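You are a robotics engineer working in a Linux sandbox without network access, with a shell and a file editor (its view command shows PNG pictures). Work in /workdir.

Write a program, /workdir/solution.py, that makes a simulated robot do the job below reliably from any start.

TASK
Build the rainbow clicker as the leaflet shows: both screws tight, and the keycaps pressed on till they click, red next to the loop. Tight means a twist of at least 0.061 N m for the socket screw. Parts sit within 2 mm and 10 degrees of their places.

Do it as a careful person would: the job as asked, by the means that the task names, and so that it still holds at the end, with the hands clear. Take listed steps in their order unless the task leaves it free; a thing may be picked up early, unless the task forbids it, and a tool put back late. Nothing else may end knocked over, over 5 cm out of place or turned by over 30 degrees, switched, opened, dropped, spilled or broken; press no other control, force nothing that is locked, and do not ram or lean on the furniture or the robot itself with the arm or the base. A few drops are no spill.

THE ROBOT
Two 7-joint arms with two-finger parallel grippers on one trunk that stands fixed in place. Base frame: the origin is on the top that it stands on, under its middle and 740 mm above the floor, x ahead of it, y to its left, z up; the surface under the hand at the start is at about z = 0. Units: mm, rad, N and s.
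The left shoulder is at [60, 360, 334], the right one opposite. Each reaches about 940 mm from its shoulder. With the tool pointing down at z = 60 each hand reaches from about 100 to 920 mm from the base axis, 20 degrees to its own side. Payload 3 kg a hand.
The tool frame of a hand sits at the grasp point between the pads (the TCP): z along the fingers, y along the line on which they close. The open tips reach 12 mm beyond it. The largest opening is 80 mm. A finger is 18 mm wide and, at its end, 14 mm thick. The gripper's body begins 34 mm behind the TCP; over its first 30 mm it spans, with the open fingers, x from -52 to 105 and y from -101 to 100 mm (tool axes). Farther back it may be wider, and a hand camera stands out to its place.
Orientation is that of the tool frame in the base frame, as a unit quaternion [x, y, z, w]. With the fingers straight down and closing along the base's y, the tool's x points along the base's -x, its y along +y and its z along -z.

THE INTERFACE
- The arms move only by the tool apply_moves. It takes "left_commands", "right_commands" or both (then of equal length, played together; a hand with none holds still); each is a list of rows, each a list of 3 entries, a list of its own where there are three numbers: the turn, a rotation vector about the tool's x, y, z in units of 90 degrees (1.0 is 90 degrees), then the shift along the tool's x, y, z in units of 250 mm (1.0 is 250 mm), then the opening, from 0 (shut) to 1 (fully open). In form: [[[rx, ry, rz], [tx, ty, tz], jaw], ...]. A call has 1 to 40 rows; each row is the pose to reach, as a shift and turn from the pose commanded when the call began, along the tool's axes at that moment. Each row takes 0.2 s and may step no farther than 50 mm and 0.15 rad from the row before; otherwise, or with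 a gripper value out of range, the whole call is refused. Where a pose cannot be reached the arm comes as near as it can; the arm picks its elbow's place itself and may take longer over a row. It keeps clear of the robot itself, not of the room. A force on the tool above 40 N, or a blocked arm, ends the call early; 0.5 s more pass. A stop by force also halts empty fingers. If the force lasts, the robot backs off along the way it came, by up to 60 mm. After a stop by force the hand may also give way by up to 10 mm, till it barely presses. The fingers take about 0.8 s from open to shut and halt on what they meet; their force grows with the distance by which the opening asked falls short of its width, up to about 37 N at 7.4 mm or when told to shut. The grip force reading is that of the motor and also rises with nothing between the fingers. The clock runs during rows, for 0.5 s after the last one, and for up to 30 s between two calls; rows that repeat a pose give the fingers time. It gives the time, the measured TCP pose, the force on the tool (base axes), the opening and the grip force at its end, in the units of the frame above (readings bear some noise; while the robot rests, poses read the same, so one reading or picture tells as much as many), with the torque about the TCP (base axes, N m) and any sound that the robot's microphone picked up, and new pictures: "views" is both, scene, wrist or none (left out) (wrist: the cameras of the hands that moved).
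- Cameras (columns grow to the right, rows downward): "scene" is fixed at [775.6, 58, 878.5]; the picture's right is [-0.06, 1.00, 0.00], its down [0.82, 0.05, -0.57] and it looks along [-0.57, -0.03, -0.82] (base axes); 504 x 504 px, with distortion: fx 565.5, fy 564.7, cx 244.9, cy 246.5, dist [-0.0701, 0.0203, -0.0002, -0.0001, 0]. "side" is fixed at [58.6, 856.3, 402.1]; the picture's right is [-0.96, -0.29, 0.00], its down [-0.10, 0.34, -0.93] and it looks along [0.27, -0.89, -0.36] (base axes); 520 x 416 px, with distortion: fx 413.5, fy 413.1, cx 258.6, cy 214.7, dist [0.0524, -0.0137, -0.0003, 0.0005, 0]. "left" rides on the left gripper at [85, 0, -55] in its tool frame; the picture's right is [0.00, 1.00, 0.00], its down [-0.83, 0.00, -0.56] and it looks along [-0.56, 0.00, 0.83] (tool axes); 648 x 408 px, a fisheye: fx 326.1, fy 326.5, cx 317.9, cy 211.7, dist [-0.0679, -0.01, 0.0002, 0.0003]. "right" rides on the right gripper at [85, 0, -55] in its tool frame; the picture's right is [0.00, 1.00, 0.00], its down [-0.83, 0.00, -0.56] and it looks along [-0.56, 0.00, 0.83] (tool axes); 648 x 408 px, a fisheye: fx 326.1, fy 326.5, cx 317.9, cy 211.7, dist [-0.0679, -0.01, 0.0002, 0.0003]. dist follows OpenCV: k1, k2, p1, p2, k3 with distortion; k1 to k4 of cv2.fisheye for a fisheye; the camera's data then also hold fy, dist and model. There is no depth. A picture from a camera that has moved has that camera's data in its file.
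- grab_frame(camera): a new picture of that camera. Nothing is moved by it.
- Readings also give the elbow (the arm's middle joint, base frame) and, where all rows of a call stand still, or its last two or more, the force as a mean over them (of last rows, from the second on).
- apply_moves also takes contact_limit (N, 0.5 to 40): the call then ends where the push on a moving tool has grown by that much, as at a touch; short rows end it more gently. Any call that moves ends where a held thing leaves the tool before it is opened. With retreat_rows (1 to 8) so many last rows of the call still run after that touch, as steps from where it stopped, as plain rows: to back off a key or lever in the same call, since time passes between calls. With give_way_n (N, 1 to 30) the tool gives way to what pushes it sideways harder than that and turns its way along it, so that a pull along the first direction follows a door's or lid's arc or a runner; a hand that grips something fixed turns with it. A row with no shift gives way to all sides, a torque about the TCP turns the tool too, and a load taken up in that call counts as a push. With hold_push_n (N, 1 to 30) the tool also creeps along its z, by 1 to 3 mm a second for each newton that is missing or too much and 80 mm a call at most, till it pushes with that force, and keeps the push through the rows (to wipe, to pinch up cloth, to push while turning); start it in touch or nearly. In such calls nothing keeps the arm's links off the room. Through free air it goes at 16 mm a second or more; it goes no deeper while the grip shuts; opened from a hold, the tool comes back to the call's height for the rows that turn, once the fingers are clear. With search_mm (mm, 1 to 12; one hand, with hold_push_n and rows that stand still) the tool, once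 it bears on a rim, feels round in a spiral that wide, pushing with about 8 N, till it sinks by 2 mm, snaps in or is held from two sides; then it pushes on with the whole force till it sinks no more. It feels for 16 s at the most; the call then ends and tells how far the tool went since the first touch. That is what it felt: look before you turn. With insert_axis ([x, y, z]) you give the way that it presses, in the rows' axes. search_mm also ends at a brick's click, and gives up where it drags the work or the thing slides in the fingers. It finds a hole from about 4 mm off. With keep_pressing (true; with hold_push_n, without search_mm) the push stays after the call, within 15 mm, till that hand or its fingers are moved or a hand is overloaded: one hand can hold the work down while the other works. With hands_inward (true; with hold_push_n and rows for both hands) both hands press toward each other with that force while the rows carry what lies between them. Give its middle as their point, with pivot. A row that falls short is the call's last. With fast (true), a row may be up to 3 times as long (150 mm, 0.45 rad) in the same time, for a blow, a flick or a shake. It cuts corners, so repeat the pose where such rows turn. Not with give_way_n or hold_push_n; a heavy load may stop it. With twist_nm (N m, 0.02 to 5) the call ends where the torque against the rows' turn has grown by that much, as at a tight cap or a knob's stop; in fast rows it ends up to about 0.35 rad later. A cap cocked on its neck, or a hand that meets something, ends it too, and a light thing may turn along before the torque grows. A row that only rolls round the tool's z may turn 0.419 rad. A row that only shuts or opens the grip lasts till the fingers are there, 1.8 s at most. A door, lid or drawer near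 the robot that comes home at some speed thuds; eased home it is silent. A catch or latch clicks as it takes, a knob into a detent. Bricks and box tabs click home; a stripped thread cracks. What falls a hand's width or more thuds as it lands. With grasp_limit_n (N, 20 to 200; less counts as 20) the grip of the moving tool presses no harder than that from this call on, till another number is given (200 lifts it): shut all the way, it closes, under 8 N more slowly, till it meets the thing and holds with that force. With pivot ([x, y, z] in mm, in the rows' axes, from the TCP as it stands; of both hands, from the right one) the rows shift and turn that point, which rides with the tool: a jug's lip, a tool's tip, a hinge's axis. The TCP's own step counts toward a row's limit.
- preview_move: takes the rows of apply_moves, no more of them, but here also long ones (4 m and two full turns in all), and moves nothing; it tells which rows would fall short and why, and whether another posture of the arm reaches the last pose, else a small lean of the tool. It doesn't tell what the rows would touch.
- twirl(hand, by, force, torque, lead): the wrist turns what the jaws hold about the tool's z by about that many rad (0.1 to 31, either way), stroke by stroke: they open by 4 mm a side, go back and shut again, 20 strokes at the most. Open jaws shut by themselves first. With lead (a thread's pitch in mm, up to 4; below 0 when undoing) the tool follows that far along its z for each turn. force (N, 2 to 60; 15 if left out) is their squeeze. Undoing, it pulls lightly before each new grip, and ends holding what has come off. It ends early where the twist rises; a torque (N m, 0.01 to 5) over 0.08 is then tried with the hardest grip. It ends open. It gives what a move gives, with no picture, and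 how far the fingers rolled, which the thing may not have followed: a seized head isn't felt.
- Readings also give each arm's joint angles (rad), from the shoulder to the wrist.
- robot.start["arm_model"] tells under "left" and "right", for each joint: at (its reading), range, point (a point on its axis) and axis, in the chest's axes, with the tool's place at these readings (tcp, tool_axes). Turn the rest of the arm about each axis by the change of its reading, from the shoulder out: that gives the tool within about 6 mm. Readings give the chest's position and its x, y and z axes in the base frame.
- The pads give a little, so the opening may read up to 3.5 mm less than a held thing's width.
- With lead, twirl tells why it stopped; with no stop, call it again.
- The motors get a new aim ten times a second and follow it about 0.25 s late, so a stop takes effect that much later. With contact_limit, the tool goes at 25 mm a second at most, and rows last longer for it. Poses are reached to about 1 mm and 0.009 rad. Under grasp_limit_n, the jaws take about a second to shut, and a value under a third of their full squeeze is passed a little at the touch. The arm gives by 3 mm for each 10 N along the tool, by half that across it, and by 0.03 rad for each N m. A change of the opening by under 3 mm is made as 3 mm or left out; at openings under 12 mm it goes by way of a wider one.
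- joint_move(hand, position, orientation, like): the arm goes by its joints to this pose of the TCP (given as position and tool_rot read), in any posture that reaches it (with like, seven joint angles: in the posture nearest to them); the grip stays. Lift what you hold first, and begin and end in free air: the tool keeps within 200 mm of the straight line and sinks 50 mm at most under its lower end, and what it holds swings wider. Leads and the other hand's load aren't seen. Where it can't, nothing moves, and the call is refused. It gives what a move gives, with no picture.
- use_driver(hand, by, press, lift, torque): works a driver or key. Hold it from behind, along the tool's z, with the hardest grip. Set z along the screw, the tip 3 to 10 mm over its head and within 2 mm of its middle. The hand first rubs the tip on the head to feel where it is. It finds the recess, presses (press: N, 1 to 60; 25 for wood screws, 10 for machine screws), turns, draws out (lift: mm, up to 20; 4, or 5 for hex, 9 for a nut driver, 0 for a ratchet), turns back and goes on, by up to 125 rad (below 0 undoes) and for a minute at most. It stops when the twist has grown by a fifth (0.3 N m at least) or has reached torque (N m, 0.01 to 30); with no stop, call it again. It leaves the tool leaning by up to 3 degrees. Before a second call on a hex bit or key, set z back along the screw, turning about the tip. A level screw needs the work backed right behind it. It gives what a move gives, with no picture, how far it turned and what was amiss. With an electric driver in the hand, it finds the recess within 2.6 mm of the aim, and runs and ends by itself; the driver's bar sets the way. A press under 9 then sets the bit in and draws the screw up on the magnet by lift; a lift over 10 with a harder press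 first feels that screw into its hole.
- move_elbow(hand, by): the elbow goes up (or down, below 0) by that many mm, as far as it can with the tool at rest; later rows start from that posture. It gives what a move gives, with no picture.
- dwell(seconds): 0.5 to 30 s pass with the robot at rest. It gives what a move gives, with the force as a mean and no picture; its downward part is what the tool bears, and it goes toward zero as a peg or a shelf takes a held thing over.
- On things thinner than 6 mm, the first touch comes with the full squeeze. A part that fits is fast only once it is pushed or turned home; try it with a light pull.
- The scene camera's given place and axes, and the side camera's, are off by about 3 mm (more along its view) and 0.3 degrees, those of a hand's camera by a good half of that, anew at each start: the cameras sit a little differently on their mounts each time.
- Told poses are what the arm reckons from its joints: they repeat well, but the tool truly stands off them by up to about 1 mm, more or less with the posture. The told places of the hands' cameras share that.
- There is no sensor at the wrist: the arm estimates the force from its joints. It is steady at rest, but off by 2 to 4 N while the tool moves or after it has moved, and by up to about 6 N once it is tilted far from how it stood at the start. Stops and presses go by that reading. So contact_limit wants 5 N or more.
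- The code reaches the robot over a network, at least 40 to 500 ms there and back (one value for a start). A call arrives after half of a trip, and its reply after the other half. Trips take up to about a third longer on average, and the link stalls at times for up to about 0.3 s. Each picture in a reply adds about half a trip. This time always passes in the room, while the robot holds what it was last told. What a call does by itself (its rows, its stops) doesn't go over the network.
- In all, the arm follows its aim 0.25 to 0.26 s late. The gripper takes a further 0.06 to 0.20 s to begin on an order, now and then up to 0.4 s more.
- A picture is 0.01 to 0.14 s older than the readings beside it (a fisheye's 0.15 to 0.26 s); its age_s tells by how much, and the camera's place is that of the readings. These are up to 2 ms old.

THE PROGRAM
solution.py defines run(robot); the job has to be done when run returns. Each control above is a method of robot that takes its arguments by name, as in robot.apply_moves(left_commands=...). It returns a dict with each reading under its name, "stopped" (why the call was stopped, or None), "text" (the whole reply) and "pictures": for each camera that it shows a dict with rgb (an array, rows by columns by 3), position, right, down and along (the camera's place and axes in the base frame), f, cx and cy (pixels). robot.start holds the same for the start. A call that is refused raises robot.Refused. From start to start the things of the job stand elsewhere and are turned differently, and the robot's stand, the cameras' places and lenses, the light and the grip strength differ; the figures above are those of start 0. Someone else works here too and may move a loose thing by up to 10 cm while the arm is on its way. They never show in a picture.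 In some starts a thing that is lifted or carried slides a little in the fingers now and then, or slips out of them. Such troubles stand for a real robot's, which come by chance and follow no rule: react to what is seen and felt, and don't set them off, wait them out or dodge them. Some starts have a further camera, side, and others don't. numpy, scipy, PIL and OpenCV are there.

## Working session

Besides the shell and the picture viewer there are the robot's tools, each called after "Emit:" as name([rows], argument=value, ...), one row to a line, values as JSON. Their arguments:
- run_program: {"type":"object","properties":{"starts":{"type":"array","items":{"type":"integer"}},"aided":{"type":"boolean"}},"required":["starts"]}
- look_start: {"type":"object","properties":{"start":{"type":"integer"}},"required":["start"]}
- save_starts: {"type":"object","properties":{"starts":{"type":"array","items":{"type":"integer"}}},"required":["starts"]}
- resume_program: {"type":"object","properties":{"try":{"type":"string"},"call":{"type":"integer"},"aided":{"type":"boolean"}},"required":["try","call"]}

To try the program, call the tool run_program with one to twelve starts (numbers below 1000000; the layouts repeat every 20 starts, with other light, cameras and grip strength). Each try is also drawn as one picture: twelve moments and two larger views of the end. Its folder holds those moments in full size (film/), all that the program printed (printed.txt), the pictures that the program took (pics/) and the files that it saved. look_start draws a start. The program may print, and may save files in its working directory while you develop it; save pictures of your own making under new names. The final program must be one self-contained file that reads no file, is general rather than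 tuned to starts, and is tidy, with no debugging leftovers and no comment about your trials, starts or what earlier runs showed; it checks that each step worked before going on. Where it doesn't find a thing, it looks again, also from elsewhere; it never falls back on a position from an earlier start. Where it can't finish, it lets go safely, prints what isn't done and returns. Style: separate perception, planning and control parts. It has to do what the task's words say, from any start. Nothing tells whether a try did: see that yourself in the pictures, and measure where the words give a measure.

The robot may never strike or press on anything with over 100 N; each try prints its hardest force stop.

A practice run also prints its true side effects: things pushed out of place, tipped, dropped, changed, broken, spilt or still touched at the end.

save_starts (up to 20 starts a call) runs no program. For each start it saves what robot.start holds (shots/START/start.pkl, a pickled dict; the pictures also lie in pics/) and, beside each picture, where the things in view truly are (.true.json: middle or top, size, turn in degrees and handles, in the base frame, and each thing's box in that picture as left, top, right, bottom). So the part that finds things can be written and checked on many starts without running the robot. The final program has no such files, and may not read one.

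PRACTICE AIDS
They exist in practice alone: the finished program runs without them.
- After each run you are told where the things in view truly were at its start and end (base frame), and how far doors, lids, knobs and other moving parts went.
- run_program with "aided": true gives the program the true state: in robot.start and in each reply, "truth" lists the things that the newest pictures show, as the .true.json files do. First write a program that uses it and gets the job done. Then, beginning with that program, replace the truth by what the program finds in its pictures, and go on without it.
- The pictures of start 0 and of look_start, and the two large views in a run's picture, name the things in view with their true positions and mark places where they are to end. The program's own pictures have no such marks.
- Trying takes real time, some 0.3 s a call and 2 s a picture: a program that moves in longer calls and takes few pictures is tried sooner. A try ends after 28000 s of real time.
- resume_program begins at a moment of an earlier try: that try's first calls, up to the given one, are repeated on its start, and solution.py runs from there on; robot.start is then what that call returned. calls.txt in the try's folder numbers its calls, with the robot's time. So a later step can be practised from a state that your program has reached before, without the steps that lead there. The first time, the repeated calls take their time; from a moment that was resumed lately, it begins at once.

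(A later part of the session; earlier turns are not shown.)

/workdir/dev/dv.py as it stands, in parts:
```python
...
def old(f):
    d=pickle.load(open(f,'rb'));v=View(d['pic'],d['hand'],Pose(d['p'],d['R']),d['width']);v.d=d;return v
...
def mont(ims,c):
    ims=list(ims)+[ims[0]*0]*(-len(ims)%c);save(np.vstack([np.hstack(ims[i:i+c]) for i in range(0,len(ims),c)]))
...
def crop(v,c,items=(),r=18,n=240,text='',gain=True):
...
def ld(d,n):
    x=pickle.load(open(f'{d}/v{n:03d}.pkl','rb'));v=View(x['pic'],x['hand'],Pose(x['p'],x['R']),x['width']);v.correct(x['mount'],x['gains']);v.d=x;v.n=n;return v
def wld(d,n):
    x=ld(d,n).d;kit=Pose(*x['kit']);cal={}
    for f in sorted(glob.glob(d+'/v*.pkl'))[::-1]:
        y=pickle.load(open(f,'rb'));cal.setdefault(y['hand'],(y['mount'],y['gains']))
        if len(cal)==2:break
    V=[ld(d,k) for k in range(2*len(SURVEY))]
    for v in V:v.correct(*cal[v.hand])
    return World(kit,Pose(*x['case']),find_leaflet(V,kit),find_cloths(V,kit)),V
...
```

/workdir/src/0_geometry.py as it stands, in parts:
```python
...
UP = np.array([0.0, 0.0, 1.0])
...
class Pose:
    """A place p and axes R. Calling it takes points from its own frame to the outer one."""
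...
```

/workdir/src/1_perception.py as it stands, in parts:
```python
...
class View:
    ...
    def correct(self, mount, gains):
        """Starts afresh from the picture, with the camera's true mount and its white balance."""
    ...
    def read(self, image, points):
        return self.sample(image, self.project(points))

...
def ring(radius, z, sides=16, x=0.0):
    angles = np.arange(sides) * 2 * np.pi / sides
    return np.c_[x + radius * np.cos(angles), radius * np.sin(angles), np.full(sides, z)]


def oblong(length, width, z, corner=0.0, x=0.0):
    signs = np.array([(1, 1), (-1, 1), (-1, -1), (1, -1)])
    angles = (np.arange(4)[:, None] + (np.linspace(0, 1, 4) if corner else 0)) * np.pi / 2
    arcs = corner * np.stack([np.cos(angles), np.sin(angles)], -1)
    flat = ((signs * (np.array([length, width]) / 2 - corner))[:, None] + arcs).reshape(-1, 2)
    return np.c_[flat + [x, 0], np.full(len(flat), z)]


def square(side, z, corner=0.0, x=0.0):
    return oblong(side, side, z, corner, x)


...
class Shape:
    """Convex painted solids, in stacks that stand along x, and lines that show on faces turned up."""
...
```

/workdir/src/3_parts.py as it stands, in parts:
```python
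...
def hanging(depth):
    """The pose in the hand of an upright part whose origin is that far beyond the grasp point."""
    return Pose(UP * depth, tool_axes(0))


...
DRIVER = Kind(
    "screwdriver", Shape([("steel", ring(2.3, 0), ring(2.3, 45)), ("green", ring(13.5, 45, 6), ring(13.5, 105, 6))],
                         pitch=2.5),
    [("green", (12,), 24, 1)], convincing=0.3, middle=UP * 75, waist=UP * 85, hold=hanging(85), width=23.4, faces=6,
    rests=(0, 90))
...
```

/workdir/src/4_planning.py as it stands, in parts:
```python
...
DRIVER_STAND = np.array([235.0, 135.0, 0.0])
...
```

View /workdir/pics/a.png

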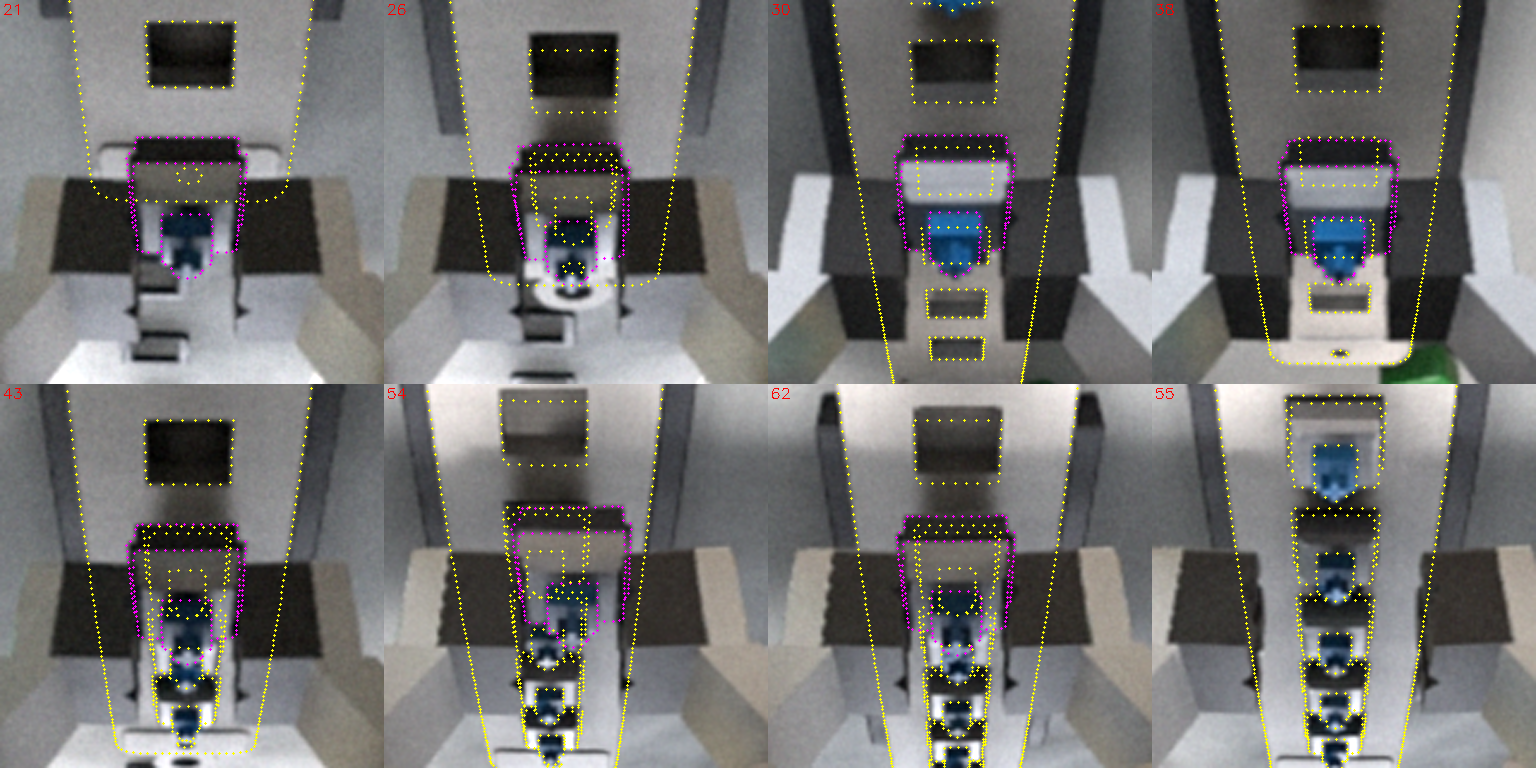

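```bash
cd /workdir && cat > /tmp/t.py <<'E'
exec(open('dev/dv.py').read())
m=ld('runs/016_start0',21).d;ims=[]
for f,c,r in (('runs/009_start0/q3.pkl',55,45),('runs/009_start0/q4.pkl',80,25)):
    v=old(f);v.correct(m['mount'],m['gains']);p=v.tool@hanging(85.2);ims.append(crop(v,v.tool([0,0,c]),[(DRIVER.shape,p)],r=r,n=380))
d='runs/016_start0';W,SV=wld(d,20)
st=Shape([('black',square(22,0),square(22,36))])
for n in (12,):
    v=ld(d,n);v.correct(m['mount'],m['gains']);p=W.kit@Pose(DRIVER_STAND);ims.append(crop(v,p(UP*50),[(DRIVER.shape,p),(st,p)],r=65,n=380))
d2='runs/015_start0'
for n in (37,39,42):
    v=ld(d2,n);ims.append(crop(v,p(UP*50),[(DRIVER.shape,p),(st,p)],r=65,n=380))
L=Shape(marks=[ring(8,-8,x=-111),ring(3.5,-8,x=-111)])
for n in (30,47):
    v=ld(d,n);c=Pose(*v.d['case']);ims.append(crop(v,c([-104,0,0]),[(L,c),(Shape(marks=[oblong(20,36,1.5,3,x=-93),ring(2.3,1.5,x=-94)]),c)],r=28,n=380))
mont(ims,4)
E
python /tmp/t.py
```

```text
(no output)
```

View /workdir/pics/a.png

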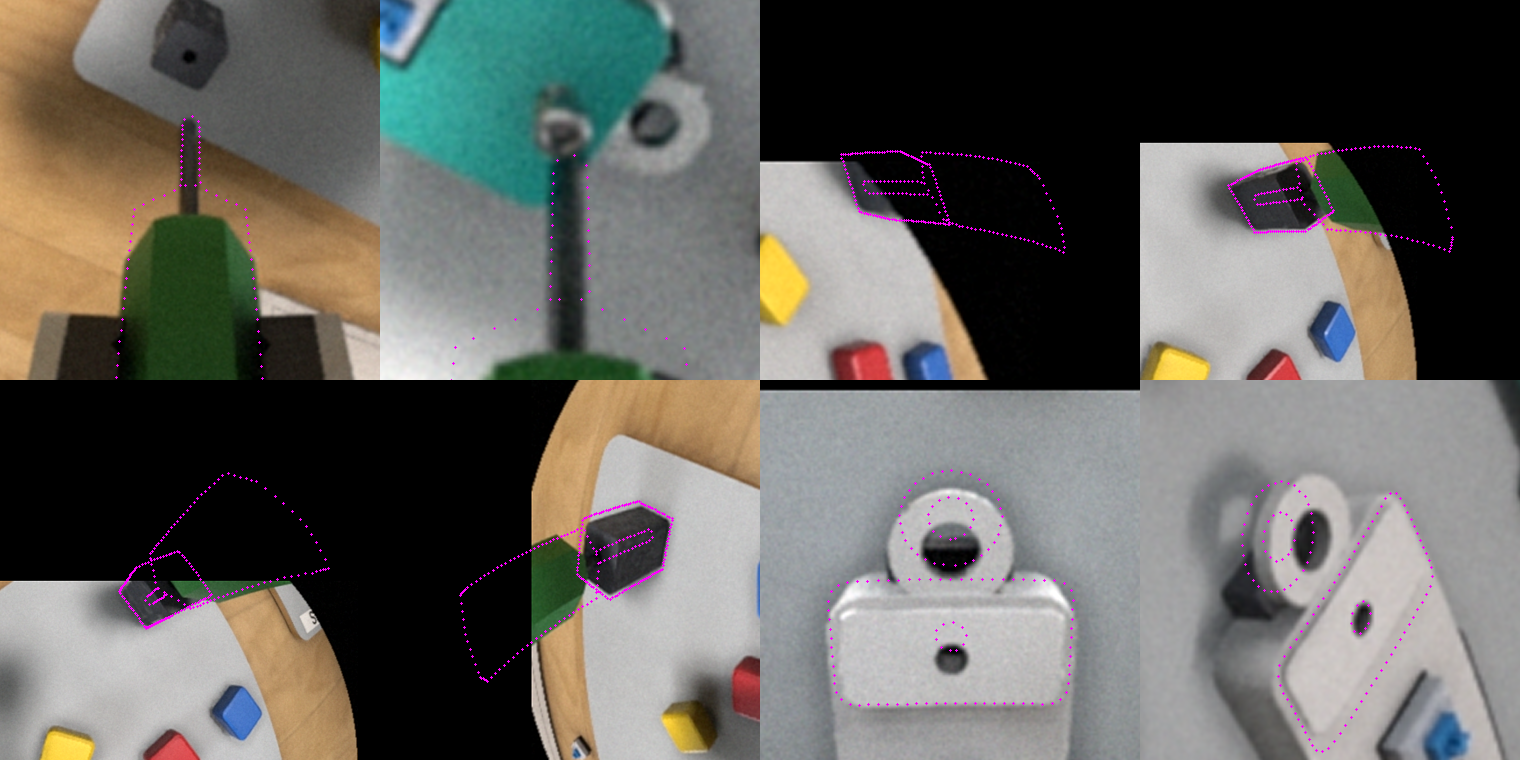

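```bash
cd /workdir && wc -l src/*.py dev/*.py && cat src/0_geometry.py src/1_perception.py
```

```text
   155 src/0_geometry.py
   326 src/1_perception.py
   133 src/2_scene.py
   162 src/3_parts.py
   352 src/4_planning.py
   196 src/5_handling.py
   209 src/6_control.py
   299 src/7_job.py
    51 dev/ba.py
    43 dev/cam.py
    33 dev/dv.py
    10 dev/ed.py
    20 dev/fv.py
    83 dev/hooks.py
   107 dev/lib0.py
    17 dev/mont.py
    14 dev/t1.py
    10 dev/t2.py
    16 dev/t_census.py
    19 dev/t_fit.py
    35 dev/t_shape.py
    20 dev/t_survey.py
    16 dev/x_inspect.py
  2326 total
"""Builds the rainbow clicker: six switches, the top plate, two screws and six keycaps.

The file has five parts: geometry, perception, planning, control and the job itself.
Lengths are in mm and angles in rad. A part's own frame has its z along its axis, pointing up when
the part is built in. The kit's frame lies on the mat under the middle of the case, with x along
the case and y toward the top plate's rest.
"""
import heapq
import itertools
from contextlib import suppress
from dataclasses import dataclass
from functools import cached_property, lru_cache, partial

import cv2
import numpy as np
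from scipy.spatial.transform import Rotation

# ======================================================================================
# Geometry
# ======================================================================================

DEG = np.pi / 180
UP = np.array([0.0, 0.0, 1.0])
HANDS = ("left", "right")
CAMERA_PLACE = np.array([85.0, 0.0, -55.0])
norm = np.linalg.norm


def unit(vector):
    return vector / (norm(vector, axis=-1, keepdims=True) + 1e-12)


def cross(a, b):
    return a[..., [1, 2, 0]] * b[..., [2, 0, 1]] - a[..., [2, 0, 1]] * b[..., [1, 2, 0]]


def wrap(angle, period=2 * np.pi):
    return (angle + period / 2) % period - period / 2


def ramp(value, zero, one):
    return np.clip((value - zero) / (one - zero), 0, 1)


def lattice(*axes):
    """All combinations of the given coordinates, one point to a row."""
    return np.stack(np.meshgrid(*axes, indexing="ij"), -1).reshape(-1, len(axes)).astype(float)


def turn(vector):
    """The rotation matrix of a rotation vector."""
    return cv2.Rodrigues(np.array(vector, float))[0]


def turn_vector(matrix):
    return Rotation.from_matrix(matrix).as_rotvec()


def swing(start, end):
    """The rotation vector of the least turn that takes one direction to another."""
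    axis = cross(start, end)
    return unit(axis) * np.arctan2(norm(axis), start @ end)


def leaning(heading, tilt=0.0, spin=0.0):
    """Axes whose z leans from the vertical toward a heading."""
    return turn(UP * heading) @ turn([0, tilt, 0]) @ turn(UP * spin)


def tool_axes(yaw, tilt=0.0):
    """Axes of a hand pointing down. At yaw 0 its camera is on the robot's side; tilt raises it."""
    return turn(UP * yaw) @ np.diag([-1.0, 1.0, -1.0]) @ turn([0, tilt, 0])


class Pose:
    """A place p and axes R. Calling it takes points from its own frame to the outer one."""

    def __init__(self, p=(0, 0, 0), R=np.eye(3)):
        self.p, self.R = np.array(p, float), R

    def __call__(self, points):
        return np.asarray(points, float) @ self.R.T + self.p

    def __matmul__(self, other):
        return Pose(self(other.p), self.R @ other.R)

    @property
    def inverse(self):
        return Pose(-self.p @ self.R, self.R.T)

    @property
    def tilt(self):
        return np.arccos(np.clip(self.R[2, 2], -1, 1))

    @property
    def yaw(self):
        return np.arctan2(self.R[1, 0], self.R[0, 0])

    def shifted(self, shift):
        return Pose(self.p + shift, self.R)

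    def nudged(self, twist):
        """The pose after a shift and a turn (six numbers) along and about its own axes."""
        return self @ Pose(twist[:3], turn(twist[3:]))

    def twist_to(self, other):
        step = self.inverse @ other
        return np.r_[step.p, turn_vector(step.R)]

    def levelled(self):
        return Pose(self.p, leaning(self.yaw))


class Box:
    """A box between two corners in a frame, with room of `margin` kept all round it."""

    def __init__(self, frame, low, high, margin=0.0):
        self.pose = frame @ Pose(np.add(low, high) / 2)
        self.half = np.abs(np.subtract(high, low)) / 2
        self.margin = margin

    def moved(self, frame):
        return Box(frame @ self.pose, -self.half, self.half, self.margin)

    def points(self, count=2, margin=0.0):
        return self.pose(lattice(*[np.linspace(-1, 1, count)] * 3) * (self.half + margin))

    def distance(self, points):
        outside = np.maximum(np.abs(self.pose.inverse(points)) - self.half, 0)
        return norm(outside, axis=-1) - self.margin

    def hides(self, eye, points):
        """Whether the box lies on the lines of sight from the eye to the points."""
        start = self.pose.inverse(eye)
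        way = self.pose.inverse(points) - start + 1e-9
        half = self.half + self.margin
        near, far = (-half - start) / way, (half - start) / way
        enter, leave = np.minimum(near, far).max(-1), np.maximum(near, far).min(-1)
        return (enter < leave) & (enter < 1) & (leave > 0)


def finger_boxes(tool, opening):
    boxes = []
    for side in (-1, 1):
        inner = side * opening / 2
        boxes += [Box(tool, (-9, inner, -8), (9, inner + side * 14, 11.8)),
                  Box(tool, (-10, inner + side * 5, -19), (10, inner + side * 21, -2)),
                  Box(tool, (-10.5, inner + side * 5, -33), (10.5, inner + side * 27, -13))]
    return boxes


def palm_box(tool):
    return Box(tool, (-19, -101, -62), (19, 101, -32), 1)


# ======================================================================================
# Perception: pictures
# ======================================================================================

CAP_COLOURS = ("red", "orange", "yellow", "green", "blue", "purple")
# Lowest and highest hue (degrees) and least saturation of each paint under white light.
PAINTS = {
    "red": (-20, 7, 0.3), "orange": (9, 24, 0.45), "yellow": (40, 66, 0.32),
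    "green": (100, 148, 0.25), "blue": (200, 240, 0.3), "purple": (252, 305, 0.22),
    "teal": (158, 187, 0.25), "stem": (194, 226, 0.33), "wood": (24, 40, 0.24),
}
EDGE_DIRECTIONS = 8


class View:
    """One picture of a hand's fisheye camera."""

    def __init__(self, picture, hand, tool, opening):
        left, _, right = np.linalg.svd(np.column_stack([picture[k] for k in ("right", "down", "along")]))
        self.told = Pose(picture["position"], left @ right)
        self.picture, self.hand, self.tool, self.opening = picture, hand, tool, opening
        self.focal = np.array([picture["f"], picture["fy"]])
        self.centre = np.array([picture["cx"], picture["cy"]])
        self.bend = np.r_[picture["dist"][::-1], 1.0]
        self.correct(np.zeros(6), np.ones(3))

    def correct(self, mount, gains):
        """Starts afresh from the picture, with the camera's true mount and its white balance."""
        for name in ("smooth", "hsv", "backdrop", "edges"):
            vars(self).pop(name, None)
        self.camera = self.told.nudged(mount)
        self.rgb = np.float32(self.picture["rgb"] * gains)
        self.maps = {}
        self.clear = np.zeros(self.rgb.shape[:2], np.uint8)
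        cv2.circle(self.clear, [int(c) for c in self.centre], int(0.95 * self.focal[0]), 1, -1)
        self.clear[:3] = self.clear[-3:] = 0
        self.cover(finger_boxes(self.tool, self.opening))
        rim = self.project(self.tool(lattice([21], np.linspace(-110, 110, 23), [-31])))
        cv2.fillPoly(self.clear, [np.int32(np.vstack([rim, rim[::-1] + [0, 300]]))], 0)

    def cover(self, boxes):
        """Rules out the pixels that these boxes take up."""
        self.clear = self.uncovered(boxes)

    def uncovered(self, boxes):
        """The clear pixels that these boxes do not take up."""
        mask = self.clear.copy()
        for box in boxes:
            points = box.points(3 if box.half.max() < 30 else 9, box.margin)
            points = points[unit(points - self.camera.p) @ self.camera.R[:, 2] > 0.1]
            if len(points):
                cv2.fillConvexPoly(mask, cv2.convexHull(np.int32(np.round(self.project(points)))), 0)
        return mask

    def project(self, points):
        local = (np.asarray(points, float) - self.camera.p) @ self.camera.R
        radius = np.hypot(local[..., 0], local[..., 1]) + 1e-12
        angle = np.arctan2(radius, local[..., 2])
        scale = angle * np.polyval(self.bend, np.minimum(angle, 1.5) ** 2) / radius
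        return local[..., :2] * scale[..., None] * self.focal + self.centre

    def rays(self, pixels):
        flat = (np.asarray(pixels, float) - self.centre) / self.focal
        angle = bent = norm(flat, axis=-1, keepdims=True) + 1e-12
        for _ in range(8):
            angle = bent / np.polyval(self.bend, angle ** 2)
        return np.concatenate([flat / bent * np.sin(angle), np.cos(angle)], -1) @ self.camera.R.T

    def hit(self, pixels, height):
        rays = self.rays(pixels)
        return self.camera.p + rays * (height - self.camera.p[2]) / np.minimum(rays[..., 2:], -1e-3)

    def scale(self, point):
        """Pixels to the millimetre at a point."""
        return self.focal[0] / norm(point - self.camera.p, axis=-1)

    def sample(self, image, pixels):
        flat = np.float32(pixels).reshape(-1, 2)
        rows = np.resize(flat, (len(flat) // 1024 + 1, 1024, 2))
        values = cv2.remap(image, rows, None, cv2.INTER_LINEAR).reshape(-1, *image.shape[2:])
        return values[:len(flat)].reshape(np.shape(pixels)[:-1] + image.shape[2:])

    def read(self, image, points):
        return self.sample(image, self.project(points))

    def sees(self, points):
        return self.read(self.clear, points) > 0

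    @cached_property
    def smooth(self):
        return cv2.GaussianBlur(self.rgb, (0, 0), 0.8)

    @cached_property
    def hsv(self):
        return cv2.cvtColor(self.smooth, cv2.COLOR_RGB2HSV)

    @cached_property
    def backdrop(self):
        """The picture with the small things taken out of it."""
        return cv2.medianBlur(np.clip(self.rgb, 0, 255).astype(np.uint8), 81).astype(np.float32)

    def glitter(self):
        """How surely each pixel lies in fine detail that is more than grain and runs more than one way."""
        light = cv2.GaussianBlur(self.smooth, (0, 0), 2)
        detail = (self.smooth - light) / (light.mean(2, keepdims=True) + 25)
        dx, dy = cv2.Sobel(detail, -1, 1, 0) / 8, cv2.Sobel(detail, -1, 0, 1) / 8
        xx, yy, xy = (cv2.GaussianBlur((a * b).sum(2), (0, 0), 2) for a, b in ((dx, dx), (dy, dy), (dx, dy)))
        weakest = np.sqrt(np.maximum(0, 0.47 * (xx + yy) - np.hypot((xx - yy) / 2, xy)))
        grain = np.median(weakest[self.clear > 0]) + 0.001
        return ramp(weakest, 1.1 * grain, 2.8 * grain)

    def paint(self, name):
        """How surely each pixel shows a paint, from 0 to 1."""
        if name not in self.maps:
            hue, saturation, value = cv2.split(self.hsv)
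            if name == "black":
                sure = ramp(value / (self.backdrop.max(2) + 1), 0.62, 0.38) * ramp(saturation, 0.6, 0.4)
            elif name == "grey":
                sure = ramp(saturation, 0.42, 0.22) * (1 - self.paint("black"))
            elif name == "steel":
                sure = 0.35 + 0.45 * self.glitter()
            else:
                low, high, least = PAINTS[name]
                beyond = np.abs(wrap(hue - (low + high) / 2, 360)) - (high - low) / 2
                sure = ramp(beyond, 2, -2) * ramp(saturation, least - 0.07, least + 0.07)
                sure = sure * ramp(saturation * value, 5, 11)
            self.maps[name] = np.float32(sure * self.clear)
        return self.maps[name]

    @cached_property
    def edges(self):
        """For each direction across an edge, how surely each pixel lies on such an edge."""
        light = cv2.GaussianBlur(self.smooth.mean(2), (0, 0), 4) + 25
        dx, dy = (cv2.Sobel(self.smooth, -1, *order) / 8 / light[..., None] for order in ((1, 0), (0, 1)))
        angles = np.arange(EDGE_DIRECTIONS) * np.pi / EDGE_DIRECTIONS
        slope = np.array([norm(dx * np.float32(np.cos(a)) + dy * np.float32(np.sin(a)), axis=2) for a in angles])
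        along = np.roll(slope, EDGE_DIRECTIONS // 2, 0)
        return np.float32((slope - along) / (slope + along + 0.07) * self.clear)


# ======================================================================================
# Perception: shapes and how they are fitted to pictures
# ======================================================================================

def ring(radius, z, sides=16, x=0.0):
    angles = np.arange(sides) * 2 * np.pi / sides
    return np.c_[x + radius * np.cos(angles), radius * np.sin(angles), np.full(sides, z)]


def oblong(length, width, z, corner=0.0, x=0.0):
    signs = np.array([(1, 1), (-1, 1), (-1, -1), (1, -1)])
    angles = (np.arange(4)[:, None] + (np.linspace(0, 1, 4) if corner else 0)) * np.pi / 2
    arcs = corner * np.stack([np.cos(angles), np.sin(angles)], -1)
    flat = ((signs * (np.array([length, width]) / 2 - corner))[:, None] + arcs).reshape(-1, 2)
    return np.c_[flat + [x, 0], np.full(len(flat), z)]


def square(side, z, corner=0.0, x=0.0):
    return oblong(side, side, z, corner, x)


def walk(loop, pitch):
    """Evenly spaced points on a closed line, and its direction at each."""
    steps = np.roll(loop, -1, 0) - loop
    ends = np.cumsum(norm(steps, axis=1))
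    at = np.arange(pitch / 2, ends[-1], pitch)
    index = np.searchsorted(ends, at)
    directions = unit(steps)[index]
    return loop[index] + steps[index] - directions * (ends[index] - at)[:, None], directions


def depth_inside(hull, pixels):
    """How far pixels lie within a convex polygon; below 0 outside."""
    steps = unit(np.roll(hull, -1, 0) - hull)
    inward = np.c_[-steps[:, 1], steps[:, 0]]
    return (pixels @ inward.T - (hull * inward).sum(1)).min(1)


class Shape:
    """Convex painted solids, in stacks that stand along x, and lines that show on faces turned up."""

    def __init__(self, solids=(), marks=(), pitch=1.5):
        self.solids = [(paint, np.vstack(loops)) for paint, *loops in solids]
        self.marks = [np.vstack(x) for x in zip(*(walk(loop, pitch) for loop in marks))]
        self.pitch = pitch

    def hulls(self, view, pose):
        """Each solid's paint, outline in its own frame and outline in pixels, nearest first."""
        eye = pose.inverse(view.camera.p)

        def remoteness(solid):
            low, high = solid[1].min(0), solid[1].max(0)
            aside = np.inf if high[0] - low[0] > 50 else abs(round((low[0] + high[0]) / 2) - eye[0])
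            return aside, max(low[2] - eye[2], eye[2] - high[2])

        hulls = []
        for paint, corners in sorted(self.solids, key=remoteness):
            pixels = view.project(pose(corners))
            order = cv2.convexHull(np.float32(pixels), returnPoints=False)[:, 0]
            hulls.append((paint, corners[order], pixels[order]))
        return hulls

    def lines(self, view, pose, hulls):
        """The lines that show: paint within, own points, pixels and outward normals of each."""
        found = [(paint, *walk(loop, self.pitch), hulls[:index] + [h for h in hulls[index + 1:] if h[0] == paint])
                 for index, (paint, loop, _) in enumerate(hulls)]
        if self.marks and pose.inverse(view.camera.p)[2] > self.marks[0][:, 2].max():
            found.append((None, *self.marks, [h for h in hulls if h[1][:, 2].max() > self.marks[0][0, 2] + 0.3]))
        for paint, points, directions, nearer in found:
            pixels = view.project(pose(points))
            for _, _, hull in nearer:
                shown = depth_inside(hull, pixels) < 0.1
                points, directions, pixels = points[shown], directions[shown], pixels[shown]
            if len(points):
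                along = unit(view.project(pose(points + 0.1 * directions)) - pixels)
                yield paint, points, pixels, np.c_[along[:, 1], -along[:, 0]]

    def agreement(self, view, pose, shifts=np.zeros((1, 3))):
        """How well the picture bears out the shape at this pose, for each of some small shifts."""
        height, width = view.clear.shape
        moves = np.int32(np.round(view.project(pose.p + shifts) - view.project(pose.p))) @ [1, width]

        def total(image, pixels, layer=0):
            index = np.int32(np.round(pixels)) @ [1, width] + layer * height * width
            return image.ravel().take(index[:, None] + moves, mode="clip").sum(0, dtype=float)

        hulls = self.hulls(view, pose)
        edge = length = fill = area = 0
        for _, _, pixels, normals in self.lines(view, pose, hulls):
            layer = np.round(np.arctan2(normals[:, 1], normals[:, 0]) / np.pi * EDGE_DIRECTIONS)
            edge += total(view.edges, pixels, np.int32(layer) % EDGE_DIRECTIONS)
            length += 0.7 * total(view.clear, pixels) + 0.3 * len(pixels)
        if hulls:
            every = np.vstack([hull for _, _, hull in hulls])
            step = self.pitch * view.scale(pose.p)
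            grid = lattice(*[np.arange(low, high, step) for low, high in zip(every.min(0), every.max(0))])
            for paint, _, hull in hulls:
                within = depth_inside(hull, grid) > 0
                fill += total(view.paint(paint), grid[within]) - 0.6 * total(view.clear, grid[within])
                area += within.sum()
                grid = grid[~within]
        return edge / (length + 1e-9) + fill / (area + 1e-9)

    def misfit(self, view, pose, reach):
        """Finds the picture's edges within `reach` pixels of the shape's lines.

        Gives the matched points, the pixels that each moves per mm along the base's axes, the
        pixels that it has to move, and how many points were in sight.
        """
        steps = np.arange(-reach - 2, reach + 2.01, 0.5)
        terms, in_sight = [], 0
        for paint, points, pixels, normals in self.lines(view, pose, self.hulls(view, pose)):
            scan = pixels[:, None] + normals[:, None] * steps[:, None]
            aside = (normals[:, ::-1] * [1, -1])[:, None]
            colour = sum(view.sample(view.smooth, scan + k * aside) for k in (-1, 0, 1)) / 3
            slope = norm(colour[:, 4:-2] - colour[:, 2:-4], axis=2) / (colour.mean((1, 2))[:, None] + 25)
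            before, here, after = slope[:, :-2], slope[:, 1:-1], slope[:, 2:]
            merit = np.sqrt(here) * (here >= before) * (here >= after) * (here > 0.045)
            merit *= np.exp(-0.5 * (steps[4:-4] / reach) ** 2)
            if paint in PAINTS:
                sure = view.sample(view.paint(paint), scan)
                merit *= ramp(sure[:, :-8] - sure[:, 8:], 0.1, 0.7)
            elif paint == "black":
                merit *= colour[:, 5:-3].sum(2) > colour[:, 3:-5].sum(2)
            best = np.arange(len(points)), merit.argmax(1)
            peak = (before[best] - after[best]) / (before[best] - 2 * here[best] + after[best] - 1e-9)
            offset = steps[4:-4][best[1]] + 0.25 * np.clip(peak, -1, 1)
            shown = view.sample(view.clear, scan[:, 1:-1]).all(1)
            in_sight += shown.sum()
            world = pose(points)
            gain = ((view.project(world[:, None] + 0.1 * np.eye(3)) - pixels[:, None]) * normals[:, None]).sum(2)
            terms.append(np.c_[world, gain * 10, offset][shown & (merit[best] > 0)])
        terms = np.vstack(terms + [np.zeros((0, 7))])
        return terms[:, :3], terms[:, 3:6], terms[:, 6], in_sight


def twist_gains(frame, points, gains):
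    """How edge points move in a picture when a frame that carries them is nudged."""
    return np.c_[gains @ frame.R, cross(points - frame.p, gains) @ frame.R]


def robust_weights(offsets, reach):
    return 1 / (1 + (offsets / max(0.5, reach / 3)) ** 2)


# How far a pose may be drawn along and about the base's axes.
FREE = (3, 3, 3, 0.3, 0.3, 0.3)
LEVEL = (3, 3, 0.01, 1e-4, 1e-4, 0.3)


def align(views, shape, pose, slack=FREE, reaches=(3, 3, 2, 2, 1.5), axes=np.eye(3)):
    """Draws a pose onto the edges in the views. `slack` is how far it may be off along and about `axes`."""
    stiffness, moved = np.diag(1 / np.square(slack)), np.zeros(6)
    for reach in reaches:
        frame = Pose(pose.p, axes)
        matrix, pull = stiffness.copy(), -stiffness @ moved
        for view in views:
            points, gains, offsets, _ = shape.misfit(view, pose, reach)
            rows = twist_gains(frame, points, gains)
            weighted = rows.T * robust_weights(offsets, reach)
            matrix += weighted @ rows
            pull += weighted @ offsets
        twist = np.linalg.solve(matrix, pull)
        pose, moved = frame.nudged(twist) @ frame.inverse @ pose, moved + twist
    return pose


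def edge_share(views, shape, pose):
    """The share of the shape's lines in sight that lie on an edge of the picture."""
    misfits = [shape.misfit(view, pose, 2) for view in views]
    return sum((np.abs(m[2]) < 1).sum() for m in misfits) / max(8, sum(m[3] for m in misfits))


def agreement(views, shape, pose, shifts=np.zeros((1, 3))):
    return np.mean([shape.agreement(view, pose, shifts) for view in views], 0)


def search(views, shape, poses, shifts, keep=1):
    """The best few of the poses, each moved by the shift that suits it best."""
    ranked = []
    for pose in poses:
        scores = agreement(views, shape, pose, shifts)
        ranked.append((scores.max(), pose.shifted(shifts[scores.argmax()])))
    return [pose for _, pose in sorted(ranked, key=lambda entry: -entry[0])[:keep]]
```

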